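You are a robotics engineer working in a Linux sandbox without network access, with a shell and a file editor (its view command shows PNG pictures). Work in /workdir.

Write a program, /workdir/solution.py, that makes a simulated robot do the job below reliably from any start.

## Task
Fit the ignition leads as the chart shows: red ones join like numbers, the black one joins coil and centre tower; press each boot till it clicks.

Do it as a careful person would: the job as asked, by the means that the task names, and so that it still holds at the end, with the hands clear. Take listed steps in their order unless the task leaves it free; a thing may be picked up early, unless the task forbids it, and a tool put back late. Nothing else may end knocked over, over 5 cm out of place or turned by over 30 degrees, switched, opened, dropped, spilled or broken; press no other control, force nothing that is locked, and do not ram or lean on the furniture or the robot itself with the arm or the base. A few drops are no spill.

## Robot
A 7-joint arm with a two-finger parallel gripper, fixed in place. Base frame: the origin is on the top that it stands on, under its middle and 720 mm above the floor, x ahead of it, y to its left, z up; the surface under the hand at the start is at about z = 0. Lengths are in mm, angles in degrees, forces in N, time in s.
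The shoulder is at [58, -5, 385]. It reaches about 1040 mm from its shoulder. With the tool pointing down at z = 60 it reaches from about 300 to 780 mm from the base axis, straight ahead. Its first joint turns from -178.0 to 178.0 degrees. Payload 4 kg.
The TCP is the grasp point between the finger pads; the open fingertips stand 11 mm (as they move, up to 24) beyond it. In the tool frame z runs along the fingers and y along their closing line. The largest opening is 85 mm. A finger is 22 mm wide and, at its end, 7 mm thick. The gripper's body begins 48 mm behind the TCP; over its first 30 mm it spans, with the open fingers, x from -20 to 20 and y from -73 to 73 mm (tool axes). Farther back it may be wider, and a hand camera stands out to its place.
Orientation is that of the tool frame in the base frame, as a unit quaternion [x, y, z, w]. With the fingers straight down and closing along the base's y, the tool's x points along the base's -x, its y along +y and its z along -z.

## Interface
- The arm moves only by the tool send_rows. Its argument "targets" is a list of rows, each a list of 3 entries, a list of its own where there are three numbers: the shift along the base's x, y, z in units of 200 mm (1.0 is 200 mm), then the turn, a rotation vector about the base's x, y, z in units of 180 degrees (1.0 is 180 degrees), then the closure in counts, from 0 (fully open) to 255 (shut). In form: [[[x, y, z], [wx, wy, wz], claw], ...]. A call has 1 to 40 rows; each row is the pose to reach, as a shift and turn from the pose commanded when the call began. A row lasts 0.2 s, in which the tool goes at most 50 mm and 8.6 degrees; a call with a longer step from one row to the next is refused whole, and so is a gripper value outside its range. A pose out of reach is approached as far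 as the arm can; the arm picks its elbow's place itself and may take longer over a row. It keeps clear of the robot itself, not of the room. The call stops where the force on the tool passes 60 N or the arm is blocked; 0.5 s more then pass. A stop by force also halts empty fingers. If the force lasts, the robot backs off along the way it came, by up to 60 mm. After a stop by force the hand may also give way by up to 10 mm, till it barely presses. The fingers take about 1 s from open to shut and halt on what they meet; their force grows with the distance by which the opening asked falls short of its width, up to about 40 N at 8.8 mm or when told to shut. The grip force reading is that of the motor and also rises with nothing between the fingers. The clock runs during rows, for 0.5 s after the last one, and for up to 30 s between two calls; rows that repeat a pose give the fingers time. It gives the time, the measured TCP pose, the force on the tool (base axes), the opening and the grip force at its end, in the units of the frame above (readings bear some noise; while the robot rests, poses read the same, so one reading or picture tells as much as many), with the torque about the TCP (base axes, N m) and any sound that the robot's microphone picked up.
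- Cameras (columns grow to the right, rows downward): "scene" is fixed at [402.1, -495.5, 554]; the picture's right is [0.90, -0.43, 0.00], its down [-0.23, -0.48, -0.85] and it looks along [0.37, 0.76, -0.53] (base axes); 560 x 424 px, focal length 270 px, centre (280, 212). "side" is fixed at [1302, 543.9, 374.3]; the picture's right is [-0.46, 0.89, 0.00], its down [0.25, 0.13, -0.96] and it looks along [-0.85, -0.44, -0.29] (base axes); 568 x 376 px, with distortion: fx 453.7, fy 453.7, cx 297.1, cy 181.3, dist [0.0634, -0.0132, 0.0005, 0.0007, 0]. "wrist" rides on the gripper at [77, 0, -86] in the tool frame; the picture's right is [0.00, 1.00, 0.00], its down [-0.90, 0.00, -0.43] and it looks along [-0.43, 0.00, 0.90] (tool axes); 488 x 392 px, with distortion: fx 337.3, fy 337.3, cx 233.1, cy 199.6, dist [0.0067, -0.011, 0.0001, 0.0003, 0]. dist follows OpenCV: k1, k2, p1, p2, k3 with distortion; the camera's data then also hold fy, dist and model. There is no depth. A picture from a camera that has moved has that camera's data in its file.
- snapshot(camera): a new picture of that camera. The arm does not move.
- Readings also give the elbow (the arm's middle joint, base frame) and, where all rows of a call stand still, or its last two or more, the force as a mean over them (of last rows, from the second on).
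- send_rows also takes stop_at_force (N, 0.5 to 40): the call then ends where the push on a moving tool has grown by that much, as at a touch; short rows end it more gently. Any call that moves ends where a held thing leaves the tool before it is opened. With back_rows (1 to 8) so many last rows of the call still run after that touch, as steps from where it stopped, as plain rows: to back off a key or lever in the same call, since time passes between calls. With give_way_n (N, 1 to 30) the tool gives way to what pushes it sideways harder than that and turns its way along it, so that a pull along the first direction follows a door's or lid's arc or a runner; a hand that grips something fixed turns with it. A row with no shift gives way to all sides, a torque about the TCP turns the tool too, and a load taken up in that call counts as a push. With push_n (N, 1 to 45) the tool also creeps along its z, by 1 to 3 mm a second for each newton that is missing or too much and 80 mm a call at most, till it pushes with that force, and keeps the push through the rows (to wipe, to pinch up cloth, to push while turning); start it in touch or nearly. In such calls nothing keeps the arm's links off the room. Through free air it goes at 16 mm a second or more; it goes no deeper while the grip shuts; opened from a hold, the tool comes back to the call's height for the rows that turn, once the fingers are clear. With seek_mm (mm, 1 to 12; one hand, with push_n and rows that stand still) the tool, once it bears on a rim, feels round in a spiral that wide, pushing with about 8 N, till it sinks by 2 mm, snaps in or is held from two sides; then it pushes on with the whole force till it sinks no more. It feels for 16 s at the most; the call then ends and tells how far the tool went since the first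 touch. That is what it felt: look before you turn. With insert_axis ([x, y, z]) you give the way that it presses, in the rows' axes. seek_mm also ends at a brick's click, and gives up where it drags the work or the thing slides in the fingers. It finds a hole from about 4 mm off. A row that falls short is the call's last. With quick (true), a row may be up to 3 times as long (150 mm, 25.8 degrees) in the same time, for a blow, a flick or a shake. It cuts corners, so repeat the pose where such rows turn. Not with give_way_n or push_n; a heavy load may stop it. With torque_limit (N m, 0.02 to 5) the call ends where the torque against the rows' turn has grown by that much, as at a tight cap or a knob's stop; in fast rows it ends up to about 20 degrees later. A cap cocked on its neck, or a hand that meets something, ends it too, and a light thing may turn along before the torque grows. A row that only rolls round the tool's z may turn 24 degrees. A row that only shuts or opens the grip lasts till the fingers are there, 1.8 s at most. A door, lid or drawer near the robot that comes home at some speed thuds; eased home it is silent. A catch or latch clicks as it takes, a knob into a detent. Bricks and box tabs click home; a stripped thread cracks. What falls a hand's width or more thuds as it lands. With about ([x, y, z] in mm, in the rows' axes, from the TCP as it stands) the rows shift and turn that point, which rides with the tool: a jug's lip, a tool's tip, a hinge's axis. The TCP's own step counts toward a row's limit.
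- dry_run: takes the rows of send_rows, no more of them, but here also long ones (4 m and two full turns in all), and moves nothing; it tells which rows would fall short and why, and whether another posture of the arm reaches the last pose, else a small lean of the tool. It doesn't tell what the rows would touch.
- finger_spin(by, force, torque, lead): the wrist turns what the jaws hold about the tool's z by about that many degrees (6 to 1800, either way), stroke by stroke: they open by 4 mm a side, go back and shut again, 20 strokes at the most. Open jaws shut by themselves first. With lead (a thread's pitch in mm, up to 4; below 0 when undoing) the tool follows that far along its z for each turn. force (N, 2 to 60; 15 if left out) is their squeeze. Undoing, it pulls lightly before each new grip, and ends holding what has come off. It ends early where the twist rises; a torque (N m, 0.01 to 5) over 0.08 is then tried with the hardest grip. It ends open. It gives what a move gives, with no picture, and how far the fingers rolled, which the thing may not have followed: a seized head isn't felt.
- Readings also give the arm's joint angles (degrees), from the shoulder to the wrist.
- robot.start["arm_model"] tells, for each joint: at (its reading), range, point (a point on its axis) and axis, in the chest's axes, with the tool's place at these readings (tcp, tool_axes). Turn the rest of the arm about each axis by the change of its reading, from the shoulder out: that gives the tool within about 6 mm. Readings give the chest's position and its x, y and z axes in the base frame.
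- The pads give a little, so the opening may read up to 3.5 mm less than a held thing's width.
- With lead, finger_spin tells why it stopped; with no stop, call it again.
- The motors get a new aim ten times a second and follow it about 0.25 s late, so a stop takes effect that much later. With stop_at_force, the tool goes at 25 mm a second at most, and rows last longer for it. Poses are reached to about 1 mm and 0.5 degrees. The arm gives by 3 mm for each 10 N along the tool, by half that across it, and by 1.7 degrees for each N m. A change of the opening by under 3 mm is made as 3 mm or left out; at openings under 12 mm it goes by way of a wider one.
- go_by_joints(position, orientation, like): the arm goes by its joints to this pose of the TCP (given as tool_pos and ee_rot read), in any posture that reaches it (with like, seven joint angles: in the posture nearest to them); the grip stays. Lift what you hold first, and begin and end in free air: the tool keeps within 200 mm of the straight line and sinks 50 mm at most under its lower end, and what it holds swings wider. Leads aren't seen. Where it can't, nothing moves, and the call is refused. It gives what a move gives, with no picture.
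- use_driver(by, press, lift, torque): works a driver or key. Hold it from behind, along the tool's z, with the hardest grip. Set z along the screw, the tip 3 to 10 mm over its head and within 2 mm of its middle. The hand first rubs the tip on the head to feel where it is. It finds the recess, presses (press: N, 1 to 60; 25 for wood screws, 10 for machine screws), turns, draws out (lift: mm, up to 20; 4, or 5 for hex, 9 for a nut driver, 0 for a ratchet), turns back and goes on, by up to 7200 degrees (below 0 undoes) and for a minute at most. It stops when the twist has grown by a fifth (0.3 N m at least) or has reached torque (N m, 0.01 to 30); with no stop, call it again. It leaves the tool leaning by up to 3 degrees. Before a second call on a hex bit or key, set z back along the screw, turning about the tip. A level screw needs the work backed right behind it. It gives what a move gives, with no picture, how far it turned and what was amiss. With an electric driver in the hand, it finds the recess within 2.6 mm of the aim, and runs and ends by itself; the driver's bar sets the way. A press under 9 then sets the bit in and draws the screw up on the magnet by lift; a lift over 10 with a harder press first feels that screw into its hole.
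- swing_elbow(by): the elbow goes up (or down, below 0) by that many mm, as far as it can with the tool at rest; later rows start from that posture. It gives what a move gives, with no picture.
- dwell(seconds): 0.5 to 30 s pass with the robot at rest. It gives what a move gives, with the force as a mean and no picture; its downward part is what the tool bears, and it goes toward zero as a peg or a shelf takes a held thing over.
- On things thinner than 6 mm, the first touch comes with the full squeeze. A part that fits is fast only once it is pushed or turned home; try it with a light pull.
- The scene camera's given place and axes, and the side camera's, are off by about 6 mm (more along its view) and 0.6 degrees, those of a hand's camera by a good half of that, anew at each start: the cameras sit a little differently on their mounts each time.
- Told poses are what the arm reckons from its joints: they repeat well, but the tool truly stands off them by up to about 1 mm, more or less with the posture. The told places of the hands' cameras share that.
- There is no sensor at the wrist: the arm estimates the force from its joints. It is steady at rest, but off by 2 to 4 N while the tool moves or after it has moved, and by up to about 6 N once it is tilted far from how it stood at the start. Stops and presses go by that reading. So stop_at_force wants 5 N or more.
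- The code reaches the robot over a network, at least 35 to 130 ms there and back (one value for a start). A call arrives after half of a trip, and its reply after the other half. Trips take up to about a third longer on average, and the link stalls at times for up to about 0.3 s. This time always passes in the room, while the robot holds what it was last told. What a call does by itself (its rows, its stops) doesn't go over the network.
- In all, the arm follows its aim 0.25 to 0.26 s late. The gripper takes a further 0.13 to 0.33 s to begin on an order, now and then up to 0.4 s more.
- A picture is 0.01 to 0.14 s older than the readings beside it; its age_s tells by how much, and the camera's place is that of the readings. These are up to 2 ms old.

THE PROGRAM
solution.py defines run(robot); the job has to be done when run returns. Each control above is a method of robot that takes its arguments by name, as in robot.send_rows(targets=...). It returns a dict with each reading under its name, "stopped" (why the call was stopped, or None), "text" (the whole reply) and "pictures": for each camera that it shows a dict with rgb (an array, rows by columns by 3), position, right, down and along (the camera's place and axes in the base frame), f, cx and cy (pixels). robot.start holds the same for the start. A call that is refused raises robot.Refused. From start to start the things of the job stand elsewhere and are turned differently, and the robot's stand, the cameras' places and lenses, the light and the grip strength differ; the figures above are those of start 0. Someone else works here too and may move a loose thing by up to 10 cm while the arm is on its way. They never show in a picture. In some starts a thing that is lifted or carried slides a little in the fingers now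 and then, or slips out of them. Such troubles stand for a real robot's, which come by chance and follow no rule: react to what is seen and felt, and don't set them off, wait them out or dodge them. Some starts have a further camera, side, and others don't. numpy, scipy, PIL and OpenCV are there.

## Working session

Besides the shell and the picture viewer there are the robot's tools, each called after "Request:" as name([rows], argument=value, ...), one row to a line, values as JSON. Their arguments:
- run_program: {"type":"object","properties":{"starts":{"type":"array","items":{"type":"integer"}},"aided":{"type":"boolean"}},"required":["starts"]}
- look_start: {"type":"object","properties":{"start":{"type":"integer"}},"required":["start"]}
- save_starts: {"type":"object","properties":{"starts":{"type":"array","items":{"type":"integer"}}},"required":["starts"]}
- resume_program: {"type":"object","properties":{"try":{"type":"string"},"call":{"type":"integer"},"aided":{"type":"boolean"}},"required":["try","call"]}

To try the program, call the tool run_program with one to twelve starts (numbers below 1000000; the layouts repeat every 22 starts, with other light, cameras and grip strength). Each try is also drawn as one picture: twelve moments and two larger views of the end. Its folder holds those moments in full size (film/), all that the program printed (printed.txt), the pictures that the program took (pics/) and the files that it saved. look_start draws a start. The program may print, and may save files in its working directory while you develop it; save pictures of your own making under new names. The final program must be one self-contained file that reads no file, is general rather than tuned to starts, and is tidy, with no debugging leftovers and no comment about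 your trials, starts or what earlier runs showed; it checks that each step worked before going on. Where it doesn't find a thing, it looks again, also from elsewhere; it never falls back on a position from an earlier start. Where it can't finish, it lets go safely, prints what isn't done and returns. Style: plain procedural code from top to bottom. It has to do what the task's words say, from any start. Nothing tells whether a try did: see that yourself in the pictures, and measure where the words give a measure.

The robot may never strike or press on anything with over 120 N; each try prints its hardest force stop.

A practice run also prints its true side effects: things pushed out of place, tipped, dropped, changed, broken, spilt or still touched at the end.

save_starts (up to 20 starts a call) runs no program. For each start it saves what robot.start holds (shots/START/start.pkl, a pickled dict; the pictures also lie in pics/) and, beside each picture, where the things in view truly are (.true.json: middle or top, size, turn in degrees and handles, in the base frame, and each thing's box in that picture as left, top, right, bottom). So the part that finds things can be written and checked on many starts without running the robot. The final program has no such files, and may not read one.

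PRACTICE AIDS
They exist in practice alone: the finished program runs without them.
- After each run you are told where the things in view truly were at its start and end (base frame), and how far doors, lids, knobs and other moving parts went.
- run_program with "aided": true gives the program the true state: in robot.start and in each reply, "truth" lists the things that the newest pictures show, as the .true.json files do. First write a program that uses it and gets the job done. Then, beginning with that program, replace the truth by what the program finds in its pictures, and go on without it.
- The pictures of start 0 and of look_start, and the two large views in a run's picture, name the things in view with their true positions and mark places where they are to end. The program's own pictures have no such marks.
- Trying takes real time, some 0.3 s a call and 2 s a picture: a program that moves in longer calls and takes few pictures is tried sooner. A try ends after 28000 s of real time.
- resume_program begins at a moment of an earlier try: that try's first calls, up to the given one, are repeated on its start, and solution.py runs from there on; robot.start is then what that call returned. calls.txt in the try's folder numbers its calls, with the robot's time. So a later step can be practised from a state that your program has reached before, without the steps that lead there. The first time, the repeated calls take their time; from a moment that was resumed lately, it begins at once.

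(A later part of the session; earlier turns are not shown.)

View /workdir/runs/025_start350/film.png

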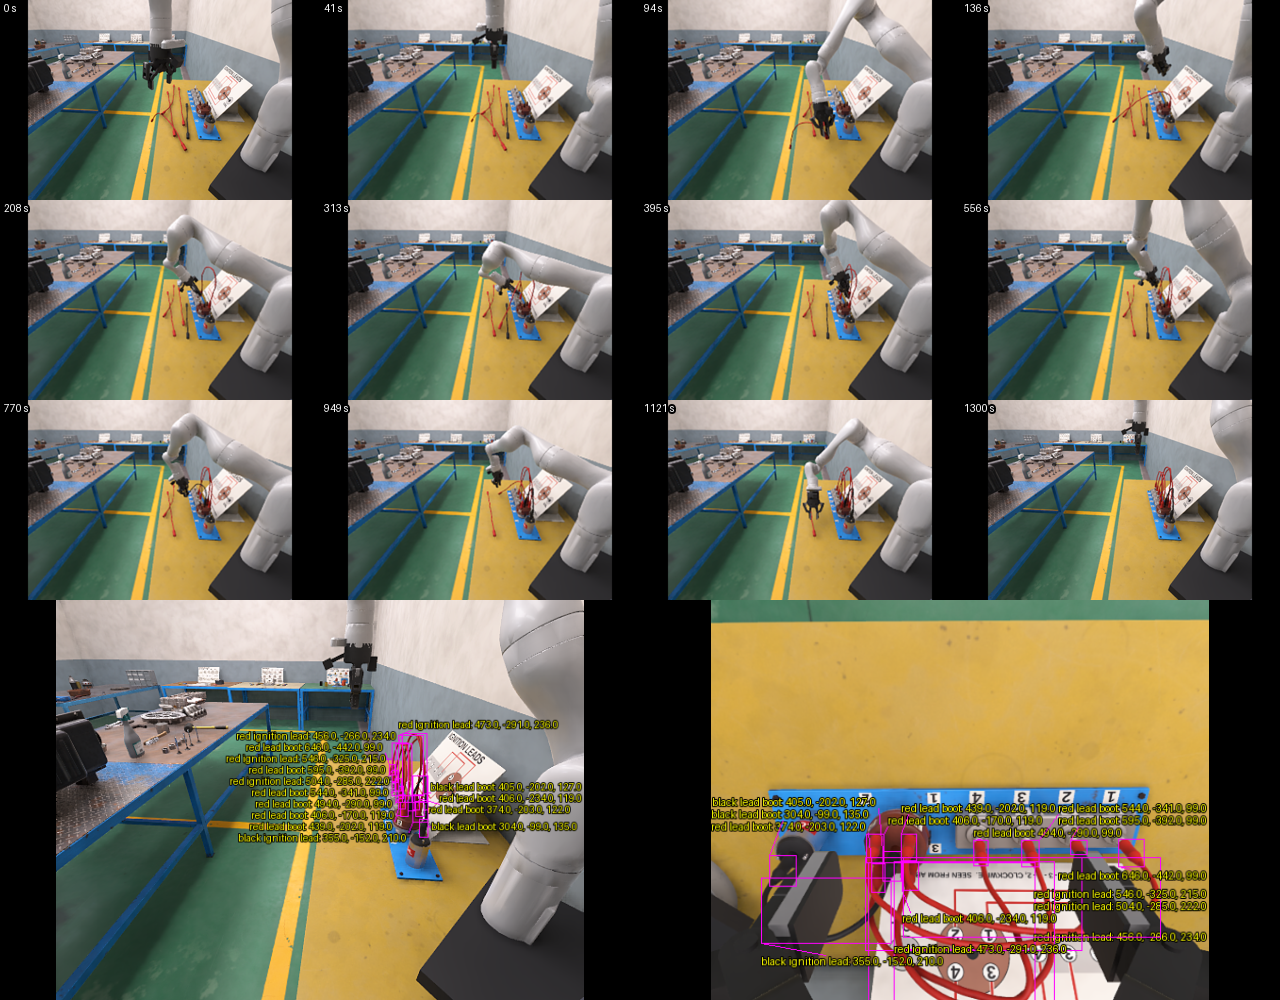

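View /workdir/runs/025_start276/film.png

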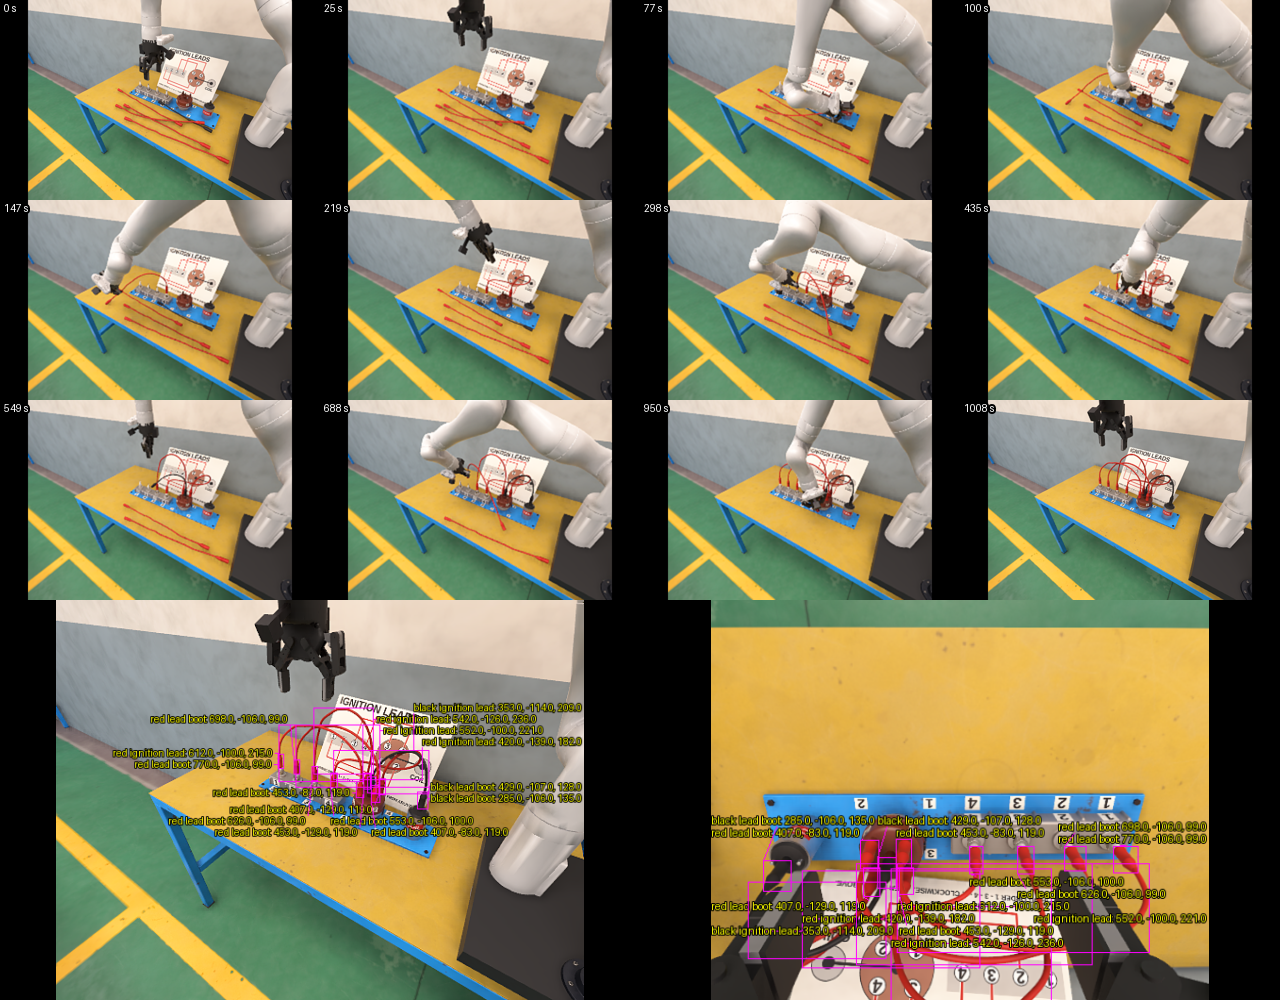

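```bash
cd /workdir && sed -n 1,90p runs/025_start350/dev.txt | cut -c1-220; cat dev/hook.py | head -150
```

```text
  21.5 calibrate [pic 6, cpu 0.5] True [ 406.4 -200.7    0. ] 134.86 [-2.5  2.1 -6.9 -5.4  3.2  2.4]
  33.2 read_scene [pic 10, cpu 4.1] scene 0 high 336
        red -1  0.95 [ 104. -136.    8.] z0.00 |  0.94 [-449. -138.    8.] z0.00
        red 19  0.92 [-514. -187.    8.] z0.00 |  0.86 [  24. -279.   24.] z0.01
        red 27  0.95 [-350. -250.    8.] z0.00 |  0.75 [ 200. -196.    8.] z0.00
        red 286  0.94 [ 290. -143.    9.] z-0.01
        black 25  0.88 [-149.  -90.    8.] z0.00 |  0.87 [ 212. -122.    8.] z0.00
  33.2 plan_fit [pic 10, cpu 0.7] tower 4 mouth [ 290. -143.    9.] slant 35 roll -0 depth 6.5 open 30 head 140 trail -107 e00 long 0 grasp -97.2 cost -14.8
  49.0 look_again [pic 13, cpu 0.6] 3
  49.0 read_scene [pic 13, cpu 4.5] scene 1 high 245
        red 0  0.95 [ 104. -136.    8.] z0.00 |  0.94 [-449. -138.    8.] z0.00
        red 15  0.94 [-515. -187.    8.] z0.00 |  0.86 [  24. -278.   25.] z0.06
        red 28  0.95 [-350. -250.    8.] z0.00 |  0.75 [ 200. -196.    8.] z0.00
        red 285  0.95 [ 290. -143.    9.] z-0.01
        black 35  0.87 [ 212. -122.    8.] z0.00 |  0.86 [-149.  -90.    8.] z0.00
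  49.0 plan_fit [pic 13, cpu 0.8] tower 4 mouth [ 290. -143.    9.] slant 35 roll -0 depth 6.5 open 30 head 140 trail -107 e00 long 0 grasp -99.0 cost -22.7
  83.1 look_closely [pic 16, cpu 0.5] True score 0.94 moved [-1.9  0.5 -0.1] open 30 err [-0.1  2.   0.5] tilt 90 true 90
  90.0 take [pic 16, cpu 0.0] True w 16.4 miss [-0.9 -0.6 -0. ] held [13.4  0.  31.4] 34.8
 108.5   above [pic 17]  w 16.8 true-model centre [-0.6  0.   0.3] tilt 0
 118.4 press [pic 17, cpu 0.0] home 2.9:0,0,0 6.5:-1,0,3 9.3:-2,-2,2 13.1:0,-2,4 14.8:0,0,10 19.7:0,1,10*
 148.1 read_scene [pic 21, cpu 3.4] scene 2 high 442
        red -328 tower 4 0.80 [23. 23. 94.] z-1.00 |  0.77 [  23. -343.  -49.] z-0.80
        red -2  0.95 [-351. -250.    8.] z0.00 |  0.94 [ 200. -196.    8.] z0.00
        red 16  0.95 [-449. -138.    8.] z0.00 |  0.84 [ 104. -136.   10.] z0.03
        red 25  0.93 [-513. -188.    8.] z0.00 |  0.80 [  29. -268.    8.] z0.00
        black 22  0.90 [-149.  -90.    8.] z0.00 |  0.87 [ 212. -122.    8.] z0.00
 148.1 plan_fit [pic 21, cpu 0.2] plug 4 mouth [  23. -343.  -49.] slant 45 roll 0 depth 6.5 open 30 head 90 trail 8 e00 long 0 grasp 0.0 cost 0.7
 177.4 look_closely [pic 24, cpu 0.5] True score 0.83 moved [-0.4  0.5 -0.7] open 30 err [ 0.4  0.5 -0.8] tilt 38 true 39
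 184.4 take [pic 24, cpu 0.0] True w 17.6 miss [ 0.   0.5 -0.2] held [ 9.1 -0.  34.2] 45.2
 205.9   above [pic 25]  w 17.6 true-model centre [-1.7 -0.  -0. ] tilt 1
 217.6 press [pic 25, cpu 0.0] home 3.3:1,0,0 7.8:0,0,0 9.6:-1,-1,3 13.3:0,0,3 14.8:0,1,8 16.2:0,0,12 21.4:0,0,11*
 245.2 read_scene [pic 29, cpu 3.3] scene 3 high 504
        red 1  0.94 [ 200. -196.    8.] z0.00 |  0.94 [-351. -250.    8.] z0.00
        red 2  0.94 [ 104. -136.    8.] z0.00 |  0.93 [-449. -138.    8.] z0.00
        red 10  0.94 [  29. -268.    8.] z0.00 |  0.89 [-513. -188.    8.] z0.00
        black 31  0.88 [-149.  -90.    8.] z0.00 |  0.86 [ 212. -122.    8.] z0.00
 245.2 plan_fit [pic 29, cpu 0.7] plug 3 mouth [-449. -138.    8.] slant 35 roll 12 depth 4.5 open 30 head 100 trail -24 e00 long 0 grasp 7.8 cost 17.1
 274.0 look_closely [pic 31, cpu 0.4] True score 0.97 moved [ 0.3  1.1 -0. ] open 30 err [-0.4  0.8  0.5] tilt 90 true 90
 280.7 take [pic 31, cpu 0.0] True w 17.6 miss [ 0.1 -0.4 -0.2] held [10.1  0.  33.1] 35.1
 299.8   above [pic 32]  w 16.8 true-model centre [ 1.  -0.6  0.8] tilt 1
 311.6 press [pic 32, cpu 0.0] home 3.0:0,-2,0 6.3:0,-3,1 8.1:0,-1,4 11.8:-1,-1,5 13.4:-1,0,10 14.2:-2,0,14 19.0:0,1,13*
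 343.6 read_scene [pic 36, cpu 2.7] scene 4 high 676
        red -350 plug 3 0.80 [-196.   -0.   75.] z-1.00 |  0.95 [ 140. -168.    7.] z-0.65
        red 0  0.94 [ 200. -196.    8.] z0.00 |  0.94 [-350. -250.    8.] z0.00
        red 5  0.93 [-514. -189.    8.] z0.00 |  0.92 [  29. -268.    8.] z0.00
        black 53  0.82 [ 212. -122.    8.] z0.00 |  0.82 [-149.  -90.    8.] z0.00
 343.6 plan_fit [pic 36, cpu 0.2] tower 3 mouth [ 140. -168.    7.] slant 55 roll -34 depth 6.5 open 30 head 50 trail -172 e00 long 0 grasp 2.3 cost 14.4
 369.6 look_closely [pic 39, cpu 0.5] True score 0.95 moved [-1.   0.  -0.8] open 30 err [ 0.3  1.  -0.1] tilt 49 true 49
 376.6 take [pic 39, cpu 0.0] True w 18.1 miss [ 1.  -0.2  0.2] held [ 4.6  0.  35. ] 55.2
 395.1   above [pic 40]  w 18.1 true-model centre [-1.2  0.2  0.5] tilt 1
 404.8 press [pic 40, cpu 0.0] home 3.7:0,0,0 7.3:-1,0,1 10.1:0,-1,5 13.7:0,-2,5 14.9:0,0,10 19.6:0,-1,12*
 416.0   ! stopped in row 2: the force on the tool changed by as much as was asked; the commanded pose now lies on the row's line, as far along as the tool got [] [-5.6  1.8 -5.4] [ -5.8  62.2  39.5  52.3 -15.  103.5  42
 423.4   ! stopped in row 5: the arm was blocked; the commanded pose is now the measured one [] [-6.8  2.6 -4.7] [-10.1  64.9  35.   44.4 -12.9 107.1  48.1] [-101.7  -50.1  235.6]
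 428.6   ! stopped in row 2: the force on the tool changed by as much as was asked; the commanded pose now lies on the row's line, as far along as the tool got [] [-4.2  0.7 -9. ] [ -2.3  59.1  37.8  57.9 -13.5 101.7  40
 433.4   ! stopped in row 2: the force on the tool changed by as much as was asked; the commanded pose now lies on the row's line, as far along as the tool got [] [-4.9  2.6 -5.1] [ -4.7  64.5  37.   47.6 -14.2 105.3  36
 439.7   ! stopped in row 5: the arm was blocked; the commanded pose is now the measured one [] [-6.1  1.2 -8.6] [ -7.2  61.5  32.2  49.8 -11.3 106.3  46.1] [-70.7 -69.8 247.1]
 441.1   ! stopped in row 4: the arm was blocked; the commanded pose is now the measured one [] [-7.1 -0.4 -9.7] [ -7.2  61.   29.2  53.4 -15.3 102.2  54.2] [-55.6 -97.9 222.3]
 442.6   ! the arm was blocked; the commanded pose is now the measured one [] [-3.9 -0.3 -5.2] [-12.7  60.2  15.6  53.8 -10.2  98.3  53.8] [ -56.1 -114.3  205.5]
 444.9   ! None ['heard: pop'] [-0.9  1.7 -1.3] [ -5.4  -9.9   7.6 116.9  -8.4  49.5  66.6] [ 106.  -114.8  426.5]
 447.0   ! None ['heard: thud'] [-1.5  2.8  1. ] [-30.8  22.5  32.3  72.5 -42.2  94.9 107. ] [-88.4  -7.3 496.5]
 451.4 is_bare [pic 44, cpu 0.0] plug 4 True
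 451.4 read_scene [pic 44, cpu 3.3] scene 5 high 437
        red -100 tower 4 0.80 [23. 23. 94.] z-1.00
        red -3  0.95 [ 200. -196.    8.] z0.00 |  0.94 [-350. -250.    8.] z0.00
        red 3  0.94 [  29. -268.    8.] z0.00 |  0.93 [-515. -188.    8.] z0.00
        black 30  0.89 [-149.  -90.    8.] z0.00 |  0.86 [ 212. -122.    8.] z0.00
 451.4 plan_fit [pic 44, cpu 0.0] None
 474.1 look_again [pic 50, cpu 1.2] 6
 474.1 read_scene [pic 50, cpu 4.8] scene 6 high 407
        red -100 tower 4 0.80 [23. 23. 94.] z-1.00
        red 10  0.95 [ 200. -196.    8.] z0.00 |  0.94 [-350. -250.    8.] z0.00
        red 12  0.95 [  29. -268.    8.] z0.00 |  0.94 [-515. -188.    8.] z0.00
        black 43  0.86 [ 212. -122.    8.] z0.00 |  0.85 [-149.  -90.    8.] z0.00
 474.1 plan_fit [pic 50, cpu 0.0] None
 488.0 is_bare [pic 54, cpu 0.0] plug 4 True
 488.0 read_scene [pic 54, cpu 3.2] scene 7 high 786
        red -329 tower 4 0.80 [23. 23. 94.] z-1.00 |  0.94 [ -54. -148.    6.] z-0.76
        red -4  0.95 [-350. -250.    8.] z0.00 |  0.95 [ 200. -196.    8.] z0.00
        red 2  0.94 [-515. -189.    8.] z0.00 |  0.94 [  29. -268.    8.] z0.00
        black 24  0.90 [ 212. -122.    8.] z0.00 |  0.88 [-149.  -90.    8.] z0.00
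 488.0 plan_fit [pic 54, cpu 0.2] plug 4 mouth [ -54. -148.    6.] slant 55 roll -15 depth 6.5 open 30 head 130 trail 8 e00 long 0 grasp 1.7 cost 4.2
 513.2 look_closely [pic 57, cpu 0.5] True score 0.94 moved [-0.4  0.8 -0.1] open 30 err [0.5 1.1 0. ] tilt 43 true 43
 520.1 take [pic 57, cpu 0.0] True w 16.8 miss [-0.1 -0.8 -0.3] held [ 5.7  0.  35.4] 54.9
 533.8   above [pic 58]  w 16.8 true-model centre [-1.8  0.1 -0.2] tilt 1
 546.2 press [pic 58, cpu 0.0] home 2.4:0,0,0 6.7:-1,0,1 9.8:-1,-1,4 13.4:1,-1,3 14.6:-2,0,9 16.1:-2,1,15 20.9:0,0,12*
 573.9 read_scene [pic 62, cpu 3.0] scene 8 high 960
        red -2  0.95 [-350. -250.    8.] z0.00 |  0.94 [ 200. -196.    8.] z0.00
        red 3  0.93 [-514. -188.    8.] z0.00 |  0.93 [  29. -268.    8.] z0.00
        black 41  0.86 [ 212. -122.    8.] z0.00 |  0.86 [-149.  -90.    8.] z0.00
 573.9 plan_fit [pic 62, cpu 0.7] centre tower mouth [ 212. -122.    8.] slant 25 roll -0 depth 6.5 open 30 head 110 trail -165 e01 long 0 grasp 3.0 cost 4.7


# ---- development logging
import pickle as _pk, time as _t
np.set_printoptions(suppress=True, precision=1, linewidth=200)
_LOG = []
_F = open("dev.txt", "w"); _LF = open("log.pkl", "wb")
def _say(*a): print(*a, file=_F, flush=True)
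def _r(x): return np.round(np.asarray(x, float), 1)
_TRUTH = [None]
def _true_boots(job):
    return [t for t in (_TRUTH[0] or []) if "boot" in t["name"]]
def _near(job, c):
    T = _true_boots(job)
    if not T: return None
    return min(T, key=lambda t: norm(np.array(t["centre"]) - c))
def snap(job):
    o = job.robot.snapshot(camera="wrist"); p = o["pictures"]["wrist"]; _TRUTH[0] = o.get("truth")
    _LOG.append(dict(p, P=job.at, R=job.at_r, truth=o.get("truth"), t=job.reply["time_s"], opening=job.opening))
    _pk.dump(_LOG[-1], _LF); _LF.flush()
    return as_view(p)
def _wrap(name, after, before=None):
    f = globals()[name]
    def g(*a, **k):
        if before: before(*a)
        t = _t.process_time(); n = len(_LOG); out = f(*a, **k)
        job = a[0]
        try: msg = after(out, *a)
        except Exception as e: msg = "log error %r" % e
        if msg is not None: _say("%6.1f %s [pic %d, cpu %.1f] %s" % (job.reply["time_s"], name, len(_LOG) - 1, _t.process_time() - t, msg))
        return out
    globals()[name] = g
_nr = note_reply
_LOW = [999]
def note_reply(job, reply):
    ok = _nr(job, reply)
    if hasattr(job, "axes"):
        _pts = forward(job.arm, job.joints[None])[2][0]
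        _room = room_round(job, np.array([_pts[2] + (_pts[3] - _pts[2]) / 2, _pts[3], (_pts[3] + _pts[5]) / 2, _pts[5]]))
        _LOW[0] = min(_LOW[0], _room.min())
        if _room.min() < 60: _say("%6.1f   ! low link" % reply["time_s"], _room.round(), _r(job.joints))
    if not ok or ("heard" in reply["text"] and not job.heard):
        _say("%6.1f   !" % reply["time_s"], reply["stopped"], [l[:200] for l in reply["text"].split("\n") if "reach" in l or "heard" in l], _r(job.force), _r(job.joints), _r(to_board(job, job.at)) if hasattr(job, "axes") else "")
    return ok
_STATES = []
def _scene(out, job, views):
    ids = [next(k for k in range(len(_LOG) - 1, -1, -1) if _LOG[k]["rgb"] is v.rgb) for v in views]
    _STATES.append(dict(kind="scene", pic=len(_LOG), n=len(views), ids=ids, fitted=set(job.fitted), leads=out.leads, high=out.high, joints=job.joints, p=job.p, r=job.r, failures=list(job.failures)))
    return "scene %d high %d" % (len([s for s in _STATES if s["kind"] == "scene"]) - 1, len(out.high)) + "".join("\n        %s %.0f " % (l.colour, l.cost) + " | ".join("%s %.2f %s z%.2f" % (e.on or "", e.score, to_board(job, e.mouth).round(), e.axis[2]) for e in l.ends) for l in out.leads)
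def _dump(job, *a): _pk.dump(({k: v for k, v in vars(job).items() if k not in ("robot", "reply")}, _STATES), open("states.pkl", "wb"))
_wrap("read_scene", _scene, _dump)
_wrap("calibrate", lambda o, job, v: "%s %s %.2f %s" % (o, job.origin, job.yaw, job.mount_error))
_wrap("plan_fit", lambda o, job, *a: "None" if not o else "%s mouth %s slant %d roll %.0f depth %.1f open %d head %d trail %d e%d%d long %d grasp %.1f cost %.1f" % (o.name, to_board(job, o.grasp.boot.mouth).round(), o.grasp.slant, np.degrees(np.arcsin(o.grasp.r[2, 1])), o.grasp.depth, o.grasp.opening, o.heading, o.trail, o.early, o.low, o.grasp.long_way, o.grasp.cost, o.cost))
_WAS = [None]
def _close(o, job, scene, grasp):
    b = grasp.boot; c = b.mouth - 25 * b.axis; t = _near(job, c)
    return "%s score %.2f moved %s open %d" % (o, b.score, _r(b.mouth - _WAS[0]), grasp.opening) + (" err %s tilt %.0f true %d" % (_r(c - t["centre"]), np.degrees(np.arccos(abs(b.axis[2]))), t["tilt"]) if t else "")
_wrap("look_closely", _close, lambda job, scene, grasp: _WAS.__setitem__(0, grasp.boot.mouth.copy()))
def _held(job, where):
    snap(job)
    t = _near(job, job.at); a = np.radians(job.slant); c = job.mouth - 25 * np.array([np.cos(a), 0, np.sin(a)])
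    _STATES.append(dict(kind="held", where=where, pic=len(_LOG) - 1, mouth=job.mouth, slant=job.slant))
    return " w %.1f" % job.reply["width"] + (" true-model centre %s tilt %d" % (_r((np.array(t["centre"]) - job.at) @ job.at_r - c), t["tilt"]) if t else "")
_wrap("take", lambda o, job, g: "%s w %.1f miss %s held %s %.1f" % (o, job.reply["width"], _r((job.at - g.p) @ g.r), _r(getattr(job, "mouth", 0)), getattr(job, "slant", 0)))
_NUDGES = []
_nu = nudge
def nudge(job, p):
    out = _nu(job, p); _NUDGES.append((job.at.copy(), job.force.copy(), job.heard)); return out
def _pre_press(job, seat):
    _NUDGES.clear(); _say("%6.1f   above [pic %d]" % (job.reply["time_s"], len(_LOG)), _held(job, "above"))
_wrap("press", lambda o, job, s: "%s " % o + " ".join("%.1f:%d,%d,%d%s" % (s[2] + SEATED - p[2], *(f - _NUDGES[0][1]), "*" * h) for p, f, h in _NUDGES[1:]), _pre_press)
_wrap("plan_move", lambda o, job, sc, lead, wanted: "cost %.1f %s grip %s z %s end %s tail %s" % (o.cost, lead.colour, to_board(job, o.way[1][0]).round(), _r(o.way[1][1][:, 2] @ job.axes), to_board(job, o.way[-2][0]).round(), to_board(job, lead.cable[-1]).round()))
_sf = set_fingers
def set_fingers(job, opening):
    was = job.opening; _sf(job, opening)
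    if was == CABLE_OPENING and opening == 0: _say("%6.1f   cable grip w %.1f [pic %d]" % (job.reply["time_s"], job.reply["width"], len(_LOG))); snap(job)
_MISS = [0]
def _missed(o, *a):
    _MISS[0] += not o
_wrap("fit_next", _missed)
_wrap("wrist_allows", lambda o, *a: None if o else " ! wrist limit")
_wrap("move_lead", lambda o, *a: "")
_wrap("put_back", lambda o, *a: "")
_wrap("lead_in_way", lambda o, job, sc, l: o and "%s %s" % (o.colour, [to_board(job, e.mouth).round() for e in o.ends]))
_wrap("look_again", lambda o, job, v, places: "%d" % len(places))
_wrap("is_bare", lambda o, job, v, name: "%s %s" % (name, o) if o is not False else None)
_JOB = []
_fb = find_board
def find_board(job):
    _JOB.append(job); return _fb(job)
_run = run
def run(robot):
    try: _run(robot)
    finally:
        job = _JOB[0]
        _dump(job)
        print("fitted", len(job.fitted), "misses", _MISS[0], "time", job.reply["time_s"], "link room", round(_LOW[0]))
```

```bash
cd /workdir && cat src/a_base.py
```

```text
"""Fit four red ignition leads and the black coil lead, pressing each boot on till it clicks.

Lengths are in mm and angles in degrees. Board frame: the origin is on the bench under the middle
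of the distributor cap, u runs from the plugs to the coil, v from the front to the chart.
"""
from types import SimpleNamespace

import cv2
import numpy as np
from scipy.optimize import least_squares
from scipy.spatial import cKDTree
from scipy.spatial.transform import Rotation

UP = np.array([0.0, 0.0, 1.0])
TOOL_DOWN = np.diag([1.0, -1.0, -1.0])

# The engine board, in its own frame.
TERMINALS = {
    "plug 1": (-340, 0, 94), "plug 2": (-268, 0, 94), "plug 3": (-196, 0, 94), "plug 4": (-124, 0, 94),
    "tower 1": (-23.3, -23.3, 113), "tower 2": (23.3, -23.3, 113),
    "tower 3": (-23.3, 23.3, 113), "tower 4": (23.3, 23.3, 113),
    "centre tower": (0, 0, 121), "coil": (145, 0, 129)}
# From the back of the cap to its front, so that no fitted boot stands in the hand's way.
PAIRS = [("tower 4", "plug 4"), ("tower 3", "plug 3"), ("centre tower", "coil"),
         ("tower 2", "plug 2"), ("tower 1", "plug 1")]
PLATE_TOP = 8.5
LABELS = [(u, -48, 12) for u in (-340, -268, -196, -124)] + [(u, v, 10) for u in (-54.5, 54.5) for v in (-48, 48)]
BOXES = [((-405, -62, 0), (211, 62, PLATE_TOP)), ((-377, -29, 0), (-89, 29, 42))]
CYLINDERS = [(0, 0, 47, 35, 86), (0, 0, 28, 0, 35), (145, 0, 28, 0, 102)]

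# The robot's own stand, in the base frame.
STAND_BOXES = [((-97, -125, 58), (118, 218, 102))]
STAND_CYLINDERS = [(0, 0, 112, 0, 60), (-60, 175, 35, 100, 1200), (60, 0, 60, 100, 440)]


# ---------------------------------------------------------------- geometry

def norm(v):
    return np.sqrt((v * v).sum(-1))


def unit(v):
    v = np.asarray(v, float)
    return v / np.maximum(norm(v), 1e-9)[..., None]


def wrap(angle):
    return (angle + 180) % 360 - 180


def turn(rotvec):
    rotvec = np.asarray(rotvec, float)
    return Rotation.from_rotvec(rotvec.reshape(-1, 3)).as_matrix().reshape(rotvec.shape[:-1] + (3, 3))


def turn_between(r_from, r_to):
    r = r_to @ np.swapaxes(r_from, -1, -2)
    return Rotation.from_matrix(r.reshape(-1, 3, 3)).as_rotvec().reshape(r.shape[:-2] + (3,))


def apply(r, v):
    return (r @ v[..., None])[..., 0]


def yawed(angle):
    return turn(np.radians(angle)[..., None] * UP)


def across(axis):
    """Two unit vectors square to the axis and to each other; the first is level."""
    first = unit(np.cross(axis, [1e-4, 2e-4, 1.0]))
    return first, np.cross(axis, first)


def grid(*ranges):
    return np.stack(np.meshgrid(*ranges, indexing="ij"), -1).reshape(-1, len(ranges)).astype(float)


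def to_base(job, points):
    return np.asarray(points, float) @ job.axes.T + job.origin


def to_board(job, points):
    return (points - job.origin) @ job.axes


def lean_and_roll(r):
    """Split a tool orientation into its lean from straight down and its roll about the vertical."""
    axis = np.cross(-UP, r[..., 2])
    lean = unit(axis) * np.arctan2(norm(axis), -r[..., 2, 2])[..., None]
    x = apply(turn(-lean), r[..., 0])
    return lean, np.degrees(np.arctan2(x[..., 1], x[..., 0]))


def sweep(p0, r0, p1, r1, steps, long_way=0):
    """Poses from one (left out) to another; the steps make the first axis."""
    (lean0, roll0), (lean1, roll1) = lean_and_roll(r0), lean_and_roll(r1)
    roll = wrap(roll1 - roll0)
    roll = roll - 360 * np.sign(roll) * long_way
    shape = np.broadcast_shapes(p0.shape[:-1], p1.shape[:-1], roll.shape)
    t = (np.arange(1, steps + 1) / steps).reshape((-1,) + (1,) * len(shape)) + np.zeros(shape)
    return (p0 + t[..., None] * (p1 - p0),
            turn(lean0 + t[..., None] * (lean1 - lean0)) @ yawed(roll0 + t * roll) @ TOOL_DOWN)


# ---------------------------------------------------------------- the arm

def read_arm(start):
    model = start["arm_model"]
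    chest, axes = np.array(start["chest position"]), unit(model["axis"])
    skews = np.array([np.cross(np.eye(3), a) for a in axes])
    limits = np.array(model["range"])
    limits[1, 0] = -25  # the upper arm is not to lean back toward the wall
    return SimpleNamespace(at=np.array(model["at"]), limits=limits, axes=axes, skews=skews,
                           points=np.array(model["point"]) + chest, tcp=np.array(model["tcp"]) + chest,
                           tool=np.array(model["tool_axes"]).T)


def forward(arm, joints):
    """Tool pose, joint points and joint axes for many postures."""
    change = np.radians(joints - arm.at)[..., None, None]
    turns = np.eye(3) + np.sin(change) * arm.skews + (1 - np.cos(change)) * (arm.skews @ arm.skews)
    r, points, axes = turns[:, 0], [np.broadcast_to(arm.points[0], (len(joints), 3))], [turns[:, 0] @ arm.axes[0]]
    for j in range(1, 7):
        points.append(points[-1] + r @ (arm.points[j] - arm.points[j - 1]))
        axes.append(r @ arm.axes[j])
        r = r @ turns[:, j]
    return points[-1] + r @ (arm.tcp - arm.points[6]), r @ arm.tool, np.stack(points, 1), np.stack(axes, 1)


def follow(arm, joints, ps, rs):
    """Predict the arm along paths, as it moves its joints least. Gives the last postures, the
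    least room to a joint limit or a singularity (below 0 when out of reach) and points on the arm's links."""
    joints = joints + np.zeros((ps.shape[1], 7))
    room, links = np.full(len(joints), 99.0), []
    for p_want, r_want in zip(ps, rs):
        for _ in range(3):
            p, r, points, axes = forward(arm, joints)
            error = np.concatenate([(p_want - p) / 1000, np.cross(r, r_want, axis=1).sum(2) / 2], 1)
            rates = np.concatenate([np.cross(axes, p[:, None] - points) / 1000, axes], 2)
            ease = np.swapaxes(rates, 1, 2) @ rates + 2e-5 * np.eye(6)
            step = apply(rates, np.linalg.solve(ease, error[..., None])[..., 0])
            joints = joints + np.degrees(step / np.maximum(1, np.abs(step).max(1, keepdims=True) / 0.4))
        room = np.minimum(room, np.minimum(joints - arm.limits[:, 0], arm.limits[:, 1] - joints).min(1))
        room = np.minimum(room, 420 * np.sqrt(np.linalg.eigvalsh(ease)[:, 0]) - 5)
        room[norm(error[:, :3]) > 0.006] = -50
        links.append(np.stack([points[:, 2], points[:, 3], (points[:, 3] + points[:, 5]) / 2], 1))
    return joints, room, np.array(links)


def note_reply(job, reply):
    job.reply = reply
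    job.joints = np.array(reply["joint angles"])
    job.at = np.array(reply["tool_pos"])
    job.at_r = Rotation.from_quat(reply["ee_rot"]).as_matrix()
    job.force = np.array(reply.get("mean force", reply["contact_force"]))
    job.heard = "snap" in reply["text"] or "click" in reply["text"]
    if "pop" in reply["text"]:
        job.in_doubt |= job.clicked
    return not reply["stopped"] and "out of reach" not in reply["text"]


def rows_for(job, ps, rs):
    count = float(np.clip(round(254 - 3 * job.opening), 0, 255)) if job.opening > 0 else 255.0
    return [[((p - job.p) / 200).tolist(), (turn_between(job.r, r) / np.pi).tolist(), count] for p, r in zip(ps, rs)]


def send(job, ps, rs, **options):
    """Run through these poses, a row each. False if the arm was stopped or fell short."""
    while len(ps):
        far = np.flatnonzero(norm(turn_between(job.r, rs[:40])) > 2.9)
        n = far[0] if len(far) else min(40, len(ps))
        if not note_reply(job, job.robot.send_rows(targets=rows_for(job, ps[:n], rs[:n]), **options)):
            job.p, job.r = job.at, job.at_r
            return False
        job.p, job.r, ps, rs = ps[n - 1], rs[n - 1], ps[n:], rs[n:]
    return True


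def glide(job, waypoints, pace=1.0, long_way=0, **options):
    """Move through (position, orientation) waypoints at a share of the top speed, and settle."""
    p, r, ps, rs = job.p, job.r, [], []
    for k, (p_next, r_next) in enumerate(waypoints):
        way = long_way if k == 0 else 0
        swing = np.degrees(norm(turn_between(*[np.concatenate([r[None], sweep(p, r, p_next, r_next, 24, way)[1]])[s]
                                               for s in (slice(0, -1), slice(1, None))]))).max() * 24
        leg = sweep(p, r, p_next, r_next, int(max(norm(p_next - p) / 48, swing / 8.3) / pace) + 1, way)
        ps.append(leg[0])
        rs.append(leg[1])
        p, r = p_next, r_next
    return send(job, np.concatenate(ps + [p[None]]), np.concatenate(rs + [r[None]]), **options)


def shift(job, by, pace=1.0, **options):
    return glide(job, [(job.p + by, job.r)], pace, **options)


def set_fingers(job, opening):
    job.opening = opening
    send(job, np.array([job.p] * 2), np.array([job.r] * 2))


# ---------------------------------------------------------------- pictures

def as_view(picture):
    dist = picture.get("dist")
    return SimpleNamespace(rgb=picture["rgb"], eye=np.array(picture["position"], float),
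                           axes=np.stack([picture["right"], picture["down"], picture["along"]], 1),
                           focal=(picture["f"], picture.get("fy", picture["f"])), centre=(picture["cx"], picture["cy"]),
                           dist=[0, 0, 0, 0] if dist is None else [float(k) for k in dist])


def remounted(view, error):
    """The view with its camera shifted (mm) and turned (mrad) in its own axes."""
    return SimpleNamespace(**{**vars(view), "eye": view.eye + view.axes @ error[:3],
                              "axes": view.axes @ turn(error[3:] / 1000)})


def project(view, points, kind=np.float32):
    """Pixel columns, rows and depths of points."""
    local = (points.reshape(-1, 3) - view.eye).astype(kind) @ view.axes.astype(kind)
    depth = np.maximum(local[:, 2], 1e-3)
    x, y = local[:, 0] / depth, local[:, 1] / depth
    k1, k2, p1, p2 = view.dist[:4]
    r2 = np.minimum(x * x + y * y, 2)
    gain = 1 + r2 * (k1 + k2 * r2)
    x, y = x * gain + 2 * p1 * x * y + p2 * (r2 + 2 * x * x), y * gain + p1 * (r2 + 2 * y * y) + 2 * p2 * x * y
    cols, rows = view.focal[0] * x + view.centre[0], view.focal[1] * y + view.centre[1]
    return [values.reshape(points.shape[:-1]) for values in (cols, rows, depth)]


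def lookup(image, cols, rows, outside=0.0):
    """Values of an image between its pixels."""
    count = cols.size
    maps = np.zeros((2, (count // 1024 + 1) * 1024), np.float32)
    maps[0, :count], maps[1, :count] = cols.ravel(), rows.ravel()
    maps = np.clip(maps, -9, 9999).reshape(2, -1, 1024)
    values = cv2.remap(image, maps[0], maps[1], cv2.INTER_LINEAR, borderValue=(outside,) * 4)
    return values.reshape((-1,) + image.shape[2:])[:count].reshape(cols.shape + image.shape[2:])


def sample(view, image, points, outside=0.0):
    return lookup(image, *project(view, points)[:2], outside)


def ramp(value, zero, one):
    return np.clip((value - zero) / (one - zero), 0, 1)


def channels(view, blur=0.6):
    return cv2.split(cv2.GaussianBlur(view.rgb.astype(np.float32), (0, 0), blur) + 4)


def rough_colours(view):
    """How blue, how yellow and how red or brown each pixel is, from 0 to 1."""
    r, g, b = channels(view)
    return (ramp(b / r, 1.35, 1.75) * ramp(b / g, 1.05, 1.2),
            ramp(g / b, 1.25, 1.5) * ramp(r / g, 0.95, 1.05) * ramp(r / g, 1.9, 1.7),
            ramp(r / g, 1.55, 1.85) * ramp(g / b, 1.9, 1.6))


def camera_pose(job, eye, target, top):
    """Tool pose that puts the hand camera at eye, looking at target, with `top` up in the picture."""
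    along = unit(target - eye)
    right = unit(np.cross(along, top))
    r = np.stack([right, np.cross(along, right), along], -1) @ job.camera_r.T
    return eye - r @ job.camera_p, r


# ---------------------------------------------------------------- finding the board

def search_board(views):
    """Best match of a blue plate with a brown cap on a yellow bench: (score, x, y, yaw)."""
    cell = 8
    xs, ys = np.meshgrid(np.arange(-900, 1100, cell), np.arange(-1000, 1000, cell))
    plane = np.stack([xs, ys, np.full(xs.shape, PLATE_TOP)], -1)
    plate_like, cap_like = 0, 0
    for view in views:
        blue, yellow, brown = rough_colours(view)
        plate_like = plate_like + sample(view, blue - yellow / 2, plane)
        cap_like = cap_like + sample(view, brown, plane + 66 * UP)
    a, b = np.meshgrid(*[np.arange(-56, 57) * cell] * 2)
    disc = np.float32(np.hypot(a, b) < 40)
    cap_like = cv2.filter2D(cap_like, -1, disc / disc.sum())
    best = (-9, 0, 0, 0)
    for yaw in range(0, 360, 3):
        c, s = np.cos(np.radians(yaw)), np.sin(np.radians(yaw))
        u, v = a * c + b * s, b * c - a * s
        beyond = np.maximum(np.abs(u + 97) - 308, np.abs(v) - 62)
        bare = np.float32((beyond < 0) & ((u > -85) | (np.abs(v) > 30)) & (np.hypot(u, v) > 45))
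        rim = np.float32((beyond > 4) & (beyond < 36))
        score = cv2.filter2D(plate_like, -1, bare / bare.sum() - rim / rim.sum()) + 0.6 * cap_like
        k = score.argmax()
        best = max(best, (score.flat[k], xs.flat[k], ys.flat[k], yaw))
    return best


def place_board(job, x, y, yaw):
    job.origin, job.axes, job.yaw = np.array([x, y, 0.0]), yawed(yaw), yaw


def board_depth(job, eye, rays):
    """How far along each ray the first part of the board lies, in lengths of that ray."""
    eye, rays = to_board(job, eye), (rays @ job.axes + 1e-9).astype(np.float32)
    depth = np.full(rays.shape[:-1], 1e5, np.float32)
    flat = (rays[..., :2] ** 2).sum(-1)
    for low, high in BOXES[1:]:
        ends = np.float32(low - eye) / rays, np.float32(high - eye) / rays
        enter, leave = np.minimum(*ends).max(-1), np.maximum(*ends).min(-1)
        depth = np.where((enter < leave) & (enter > 0), np.minimum(depth, enter), depth)
    for u, v, radius, low, high in CYLINDERS + [(u, v, 6, 0, z) for u, v, z in TERMINALS.values()]:
        offset = np.float32((u, v) - eye[:2])
        middle = rays[..., :2] @ offset / flat
        chord = np.sqrt(np.maximum(middle ** 2 - (offset @ offset - radius ** 2) / flat, 0))
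        ends = np.float32(low - eye[2]) / rays[..., 2], np.float32(high - eye[2]) / rays[..., 2]
        enter, leave = np.maximum(middle - chord, np.minimum(*ends)), np.minimum(middle + chord, np.maximum(*ends))
        depth = np.where((enter < leave) & (enter > 0), np.minimum(depth, enter), depth)
    return depth


def hidden(job, view, points):
    return board_depth(job, view.eye, points - view.eye) < 0.99
```

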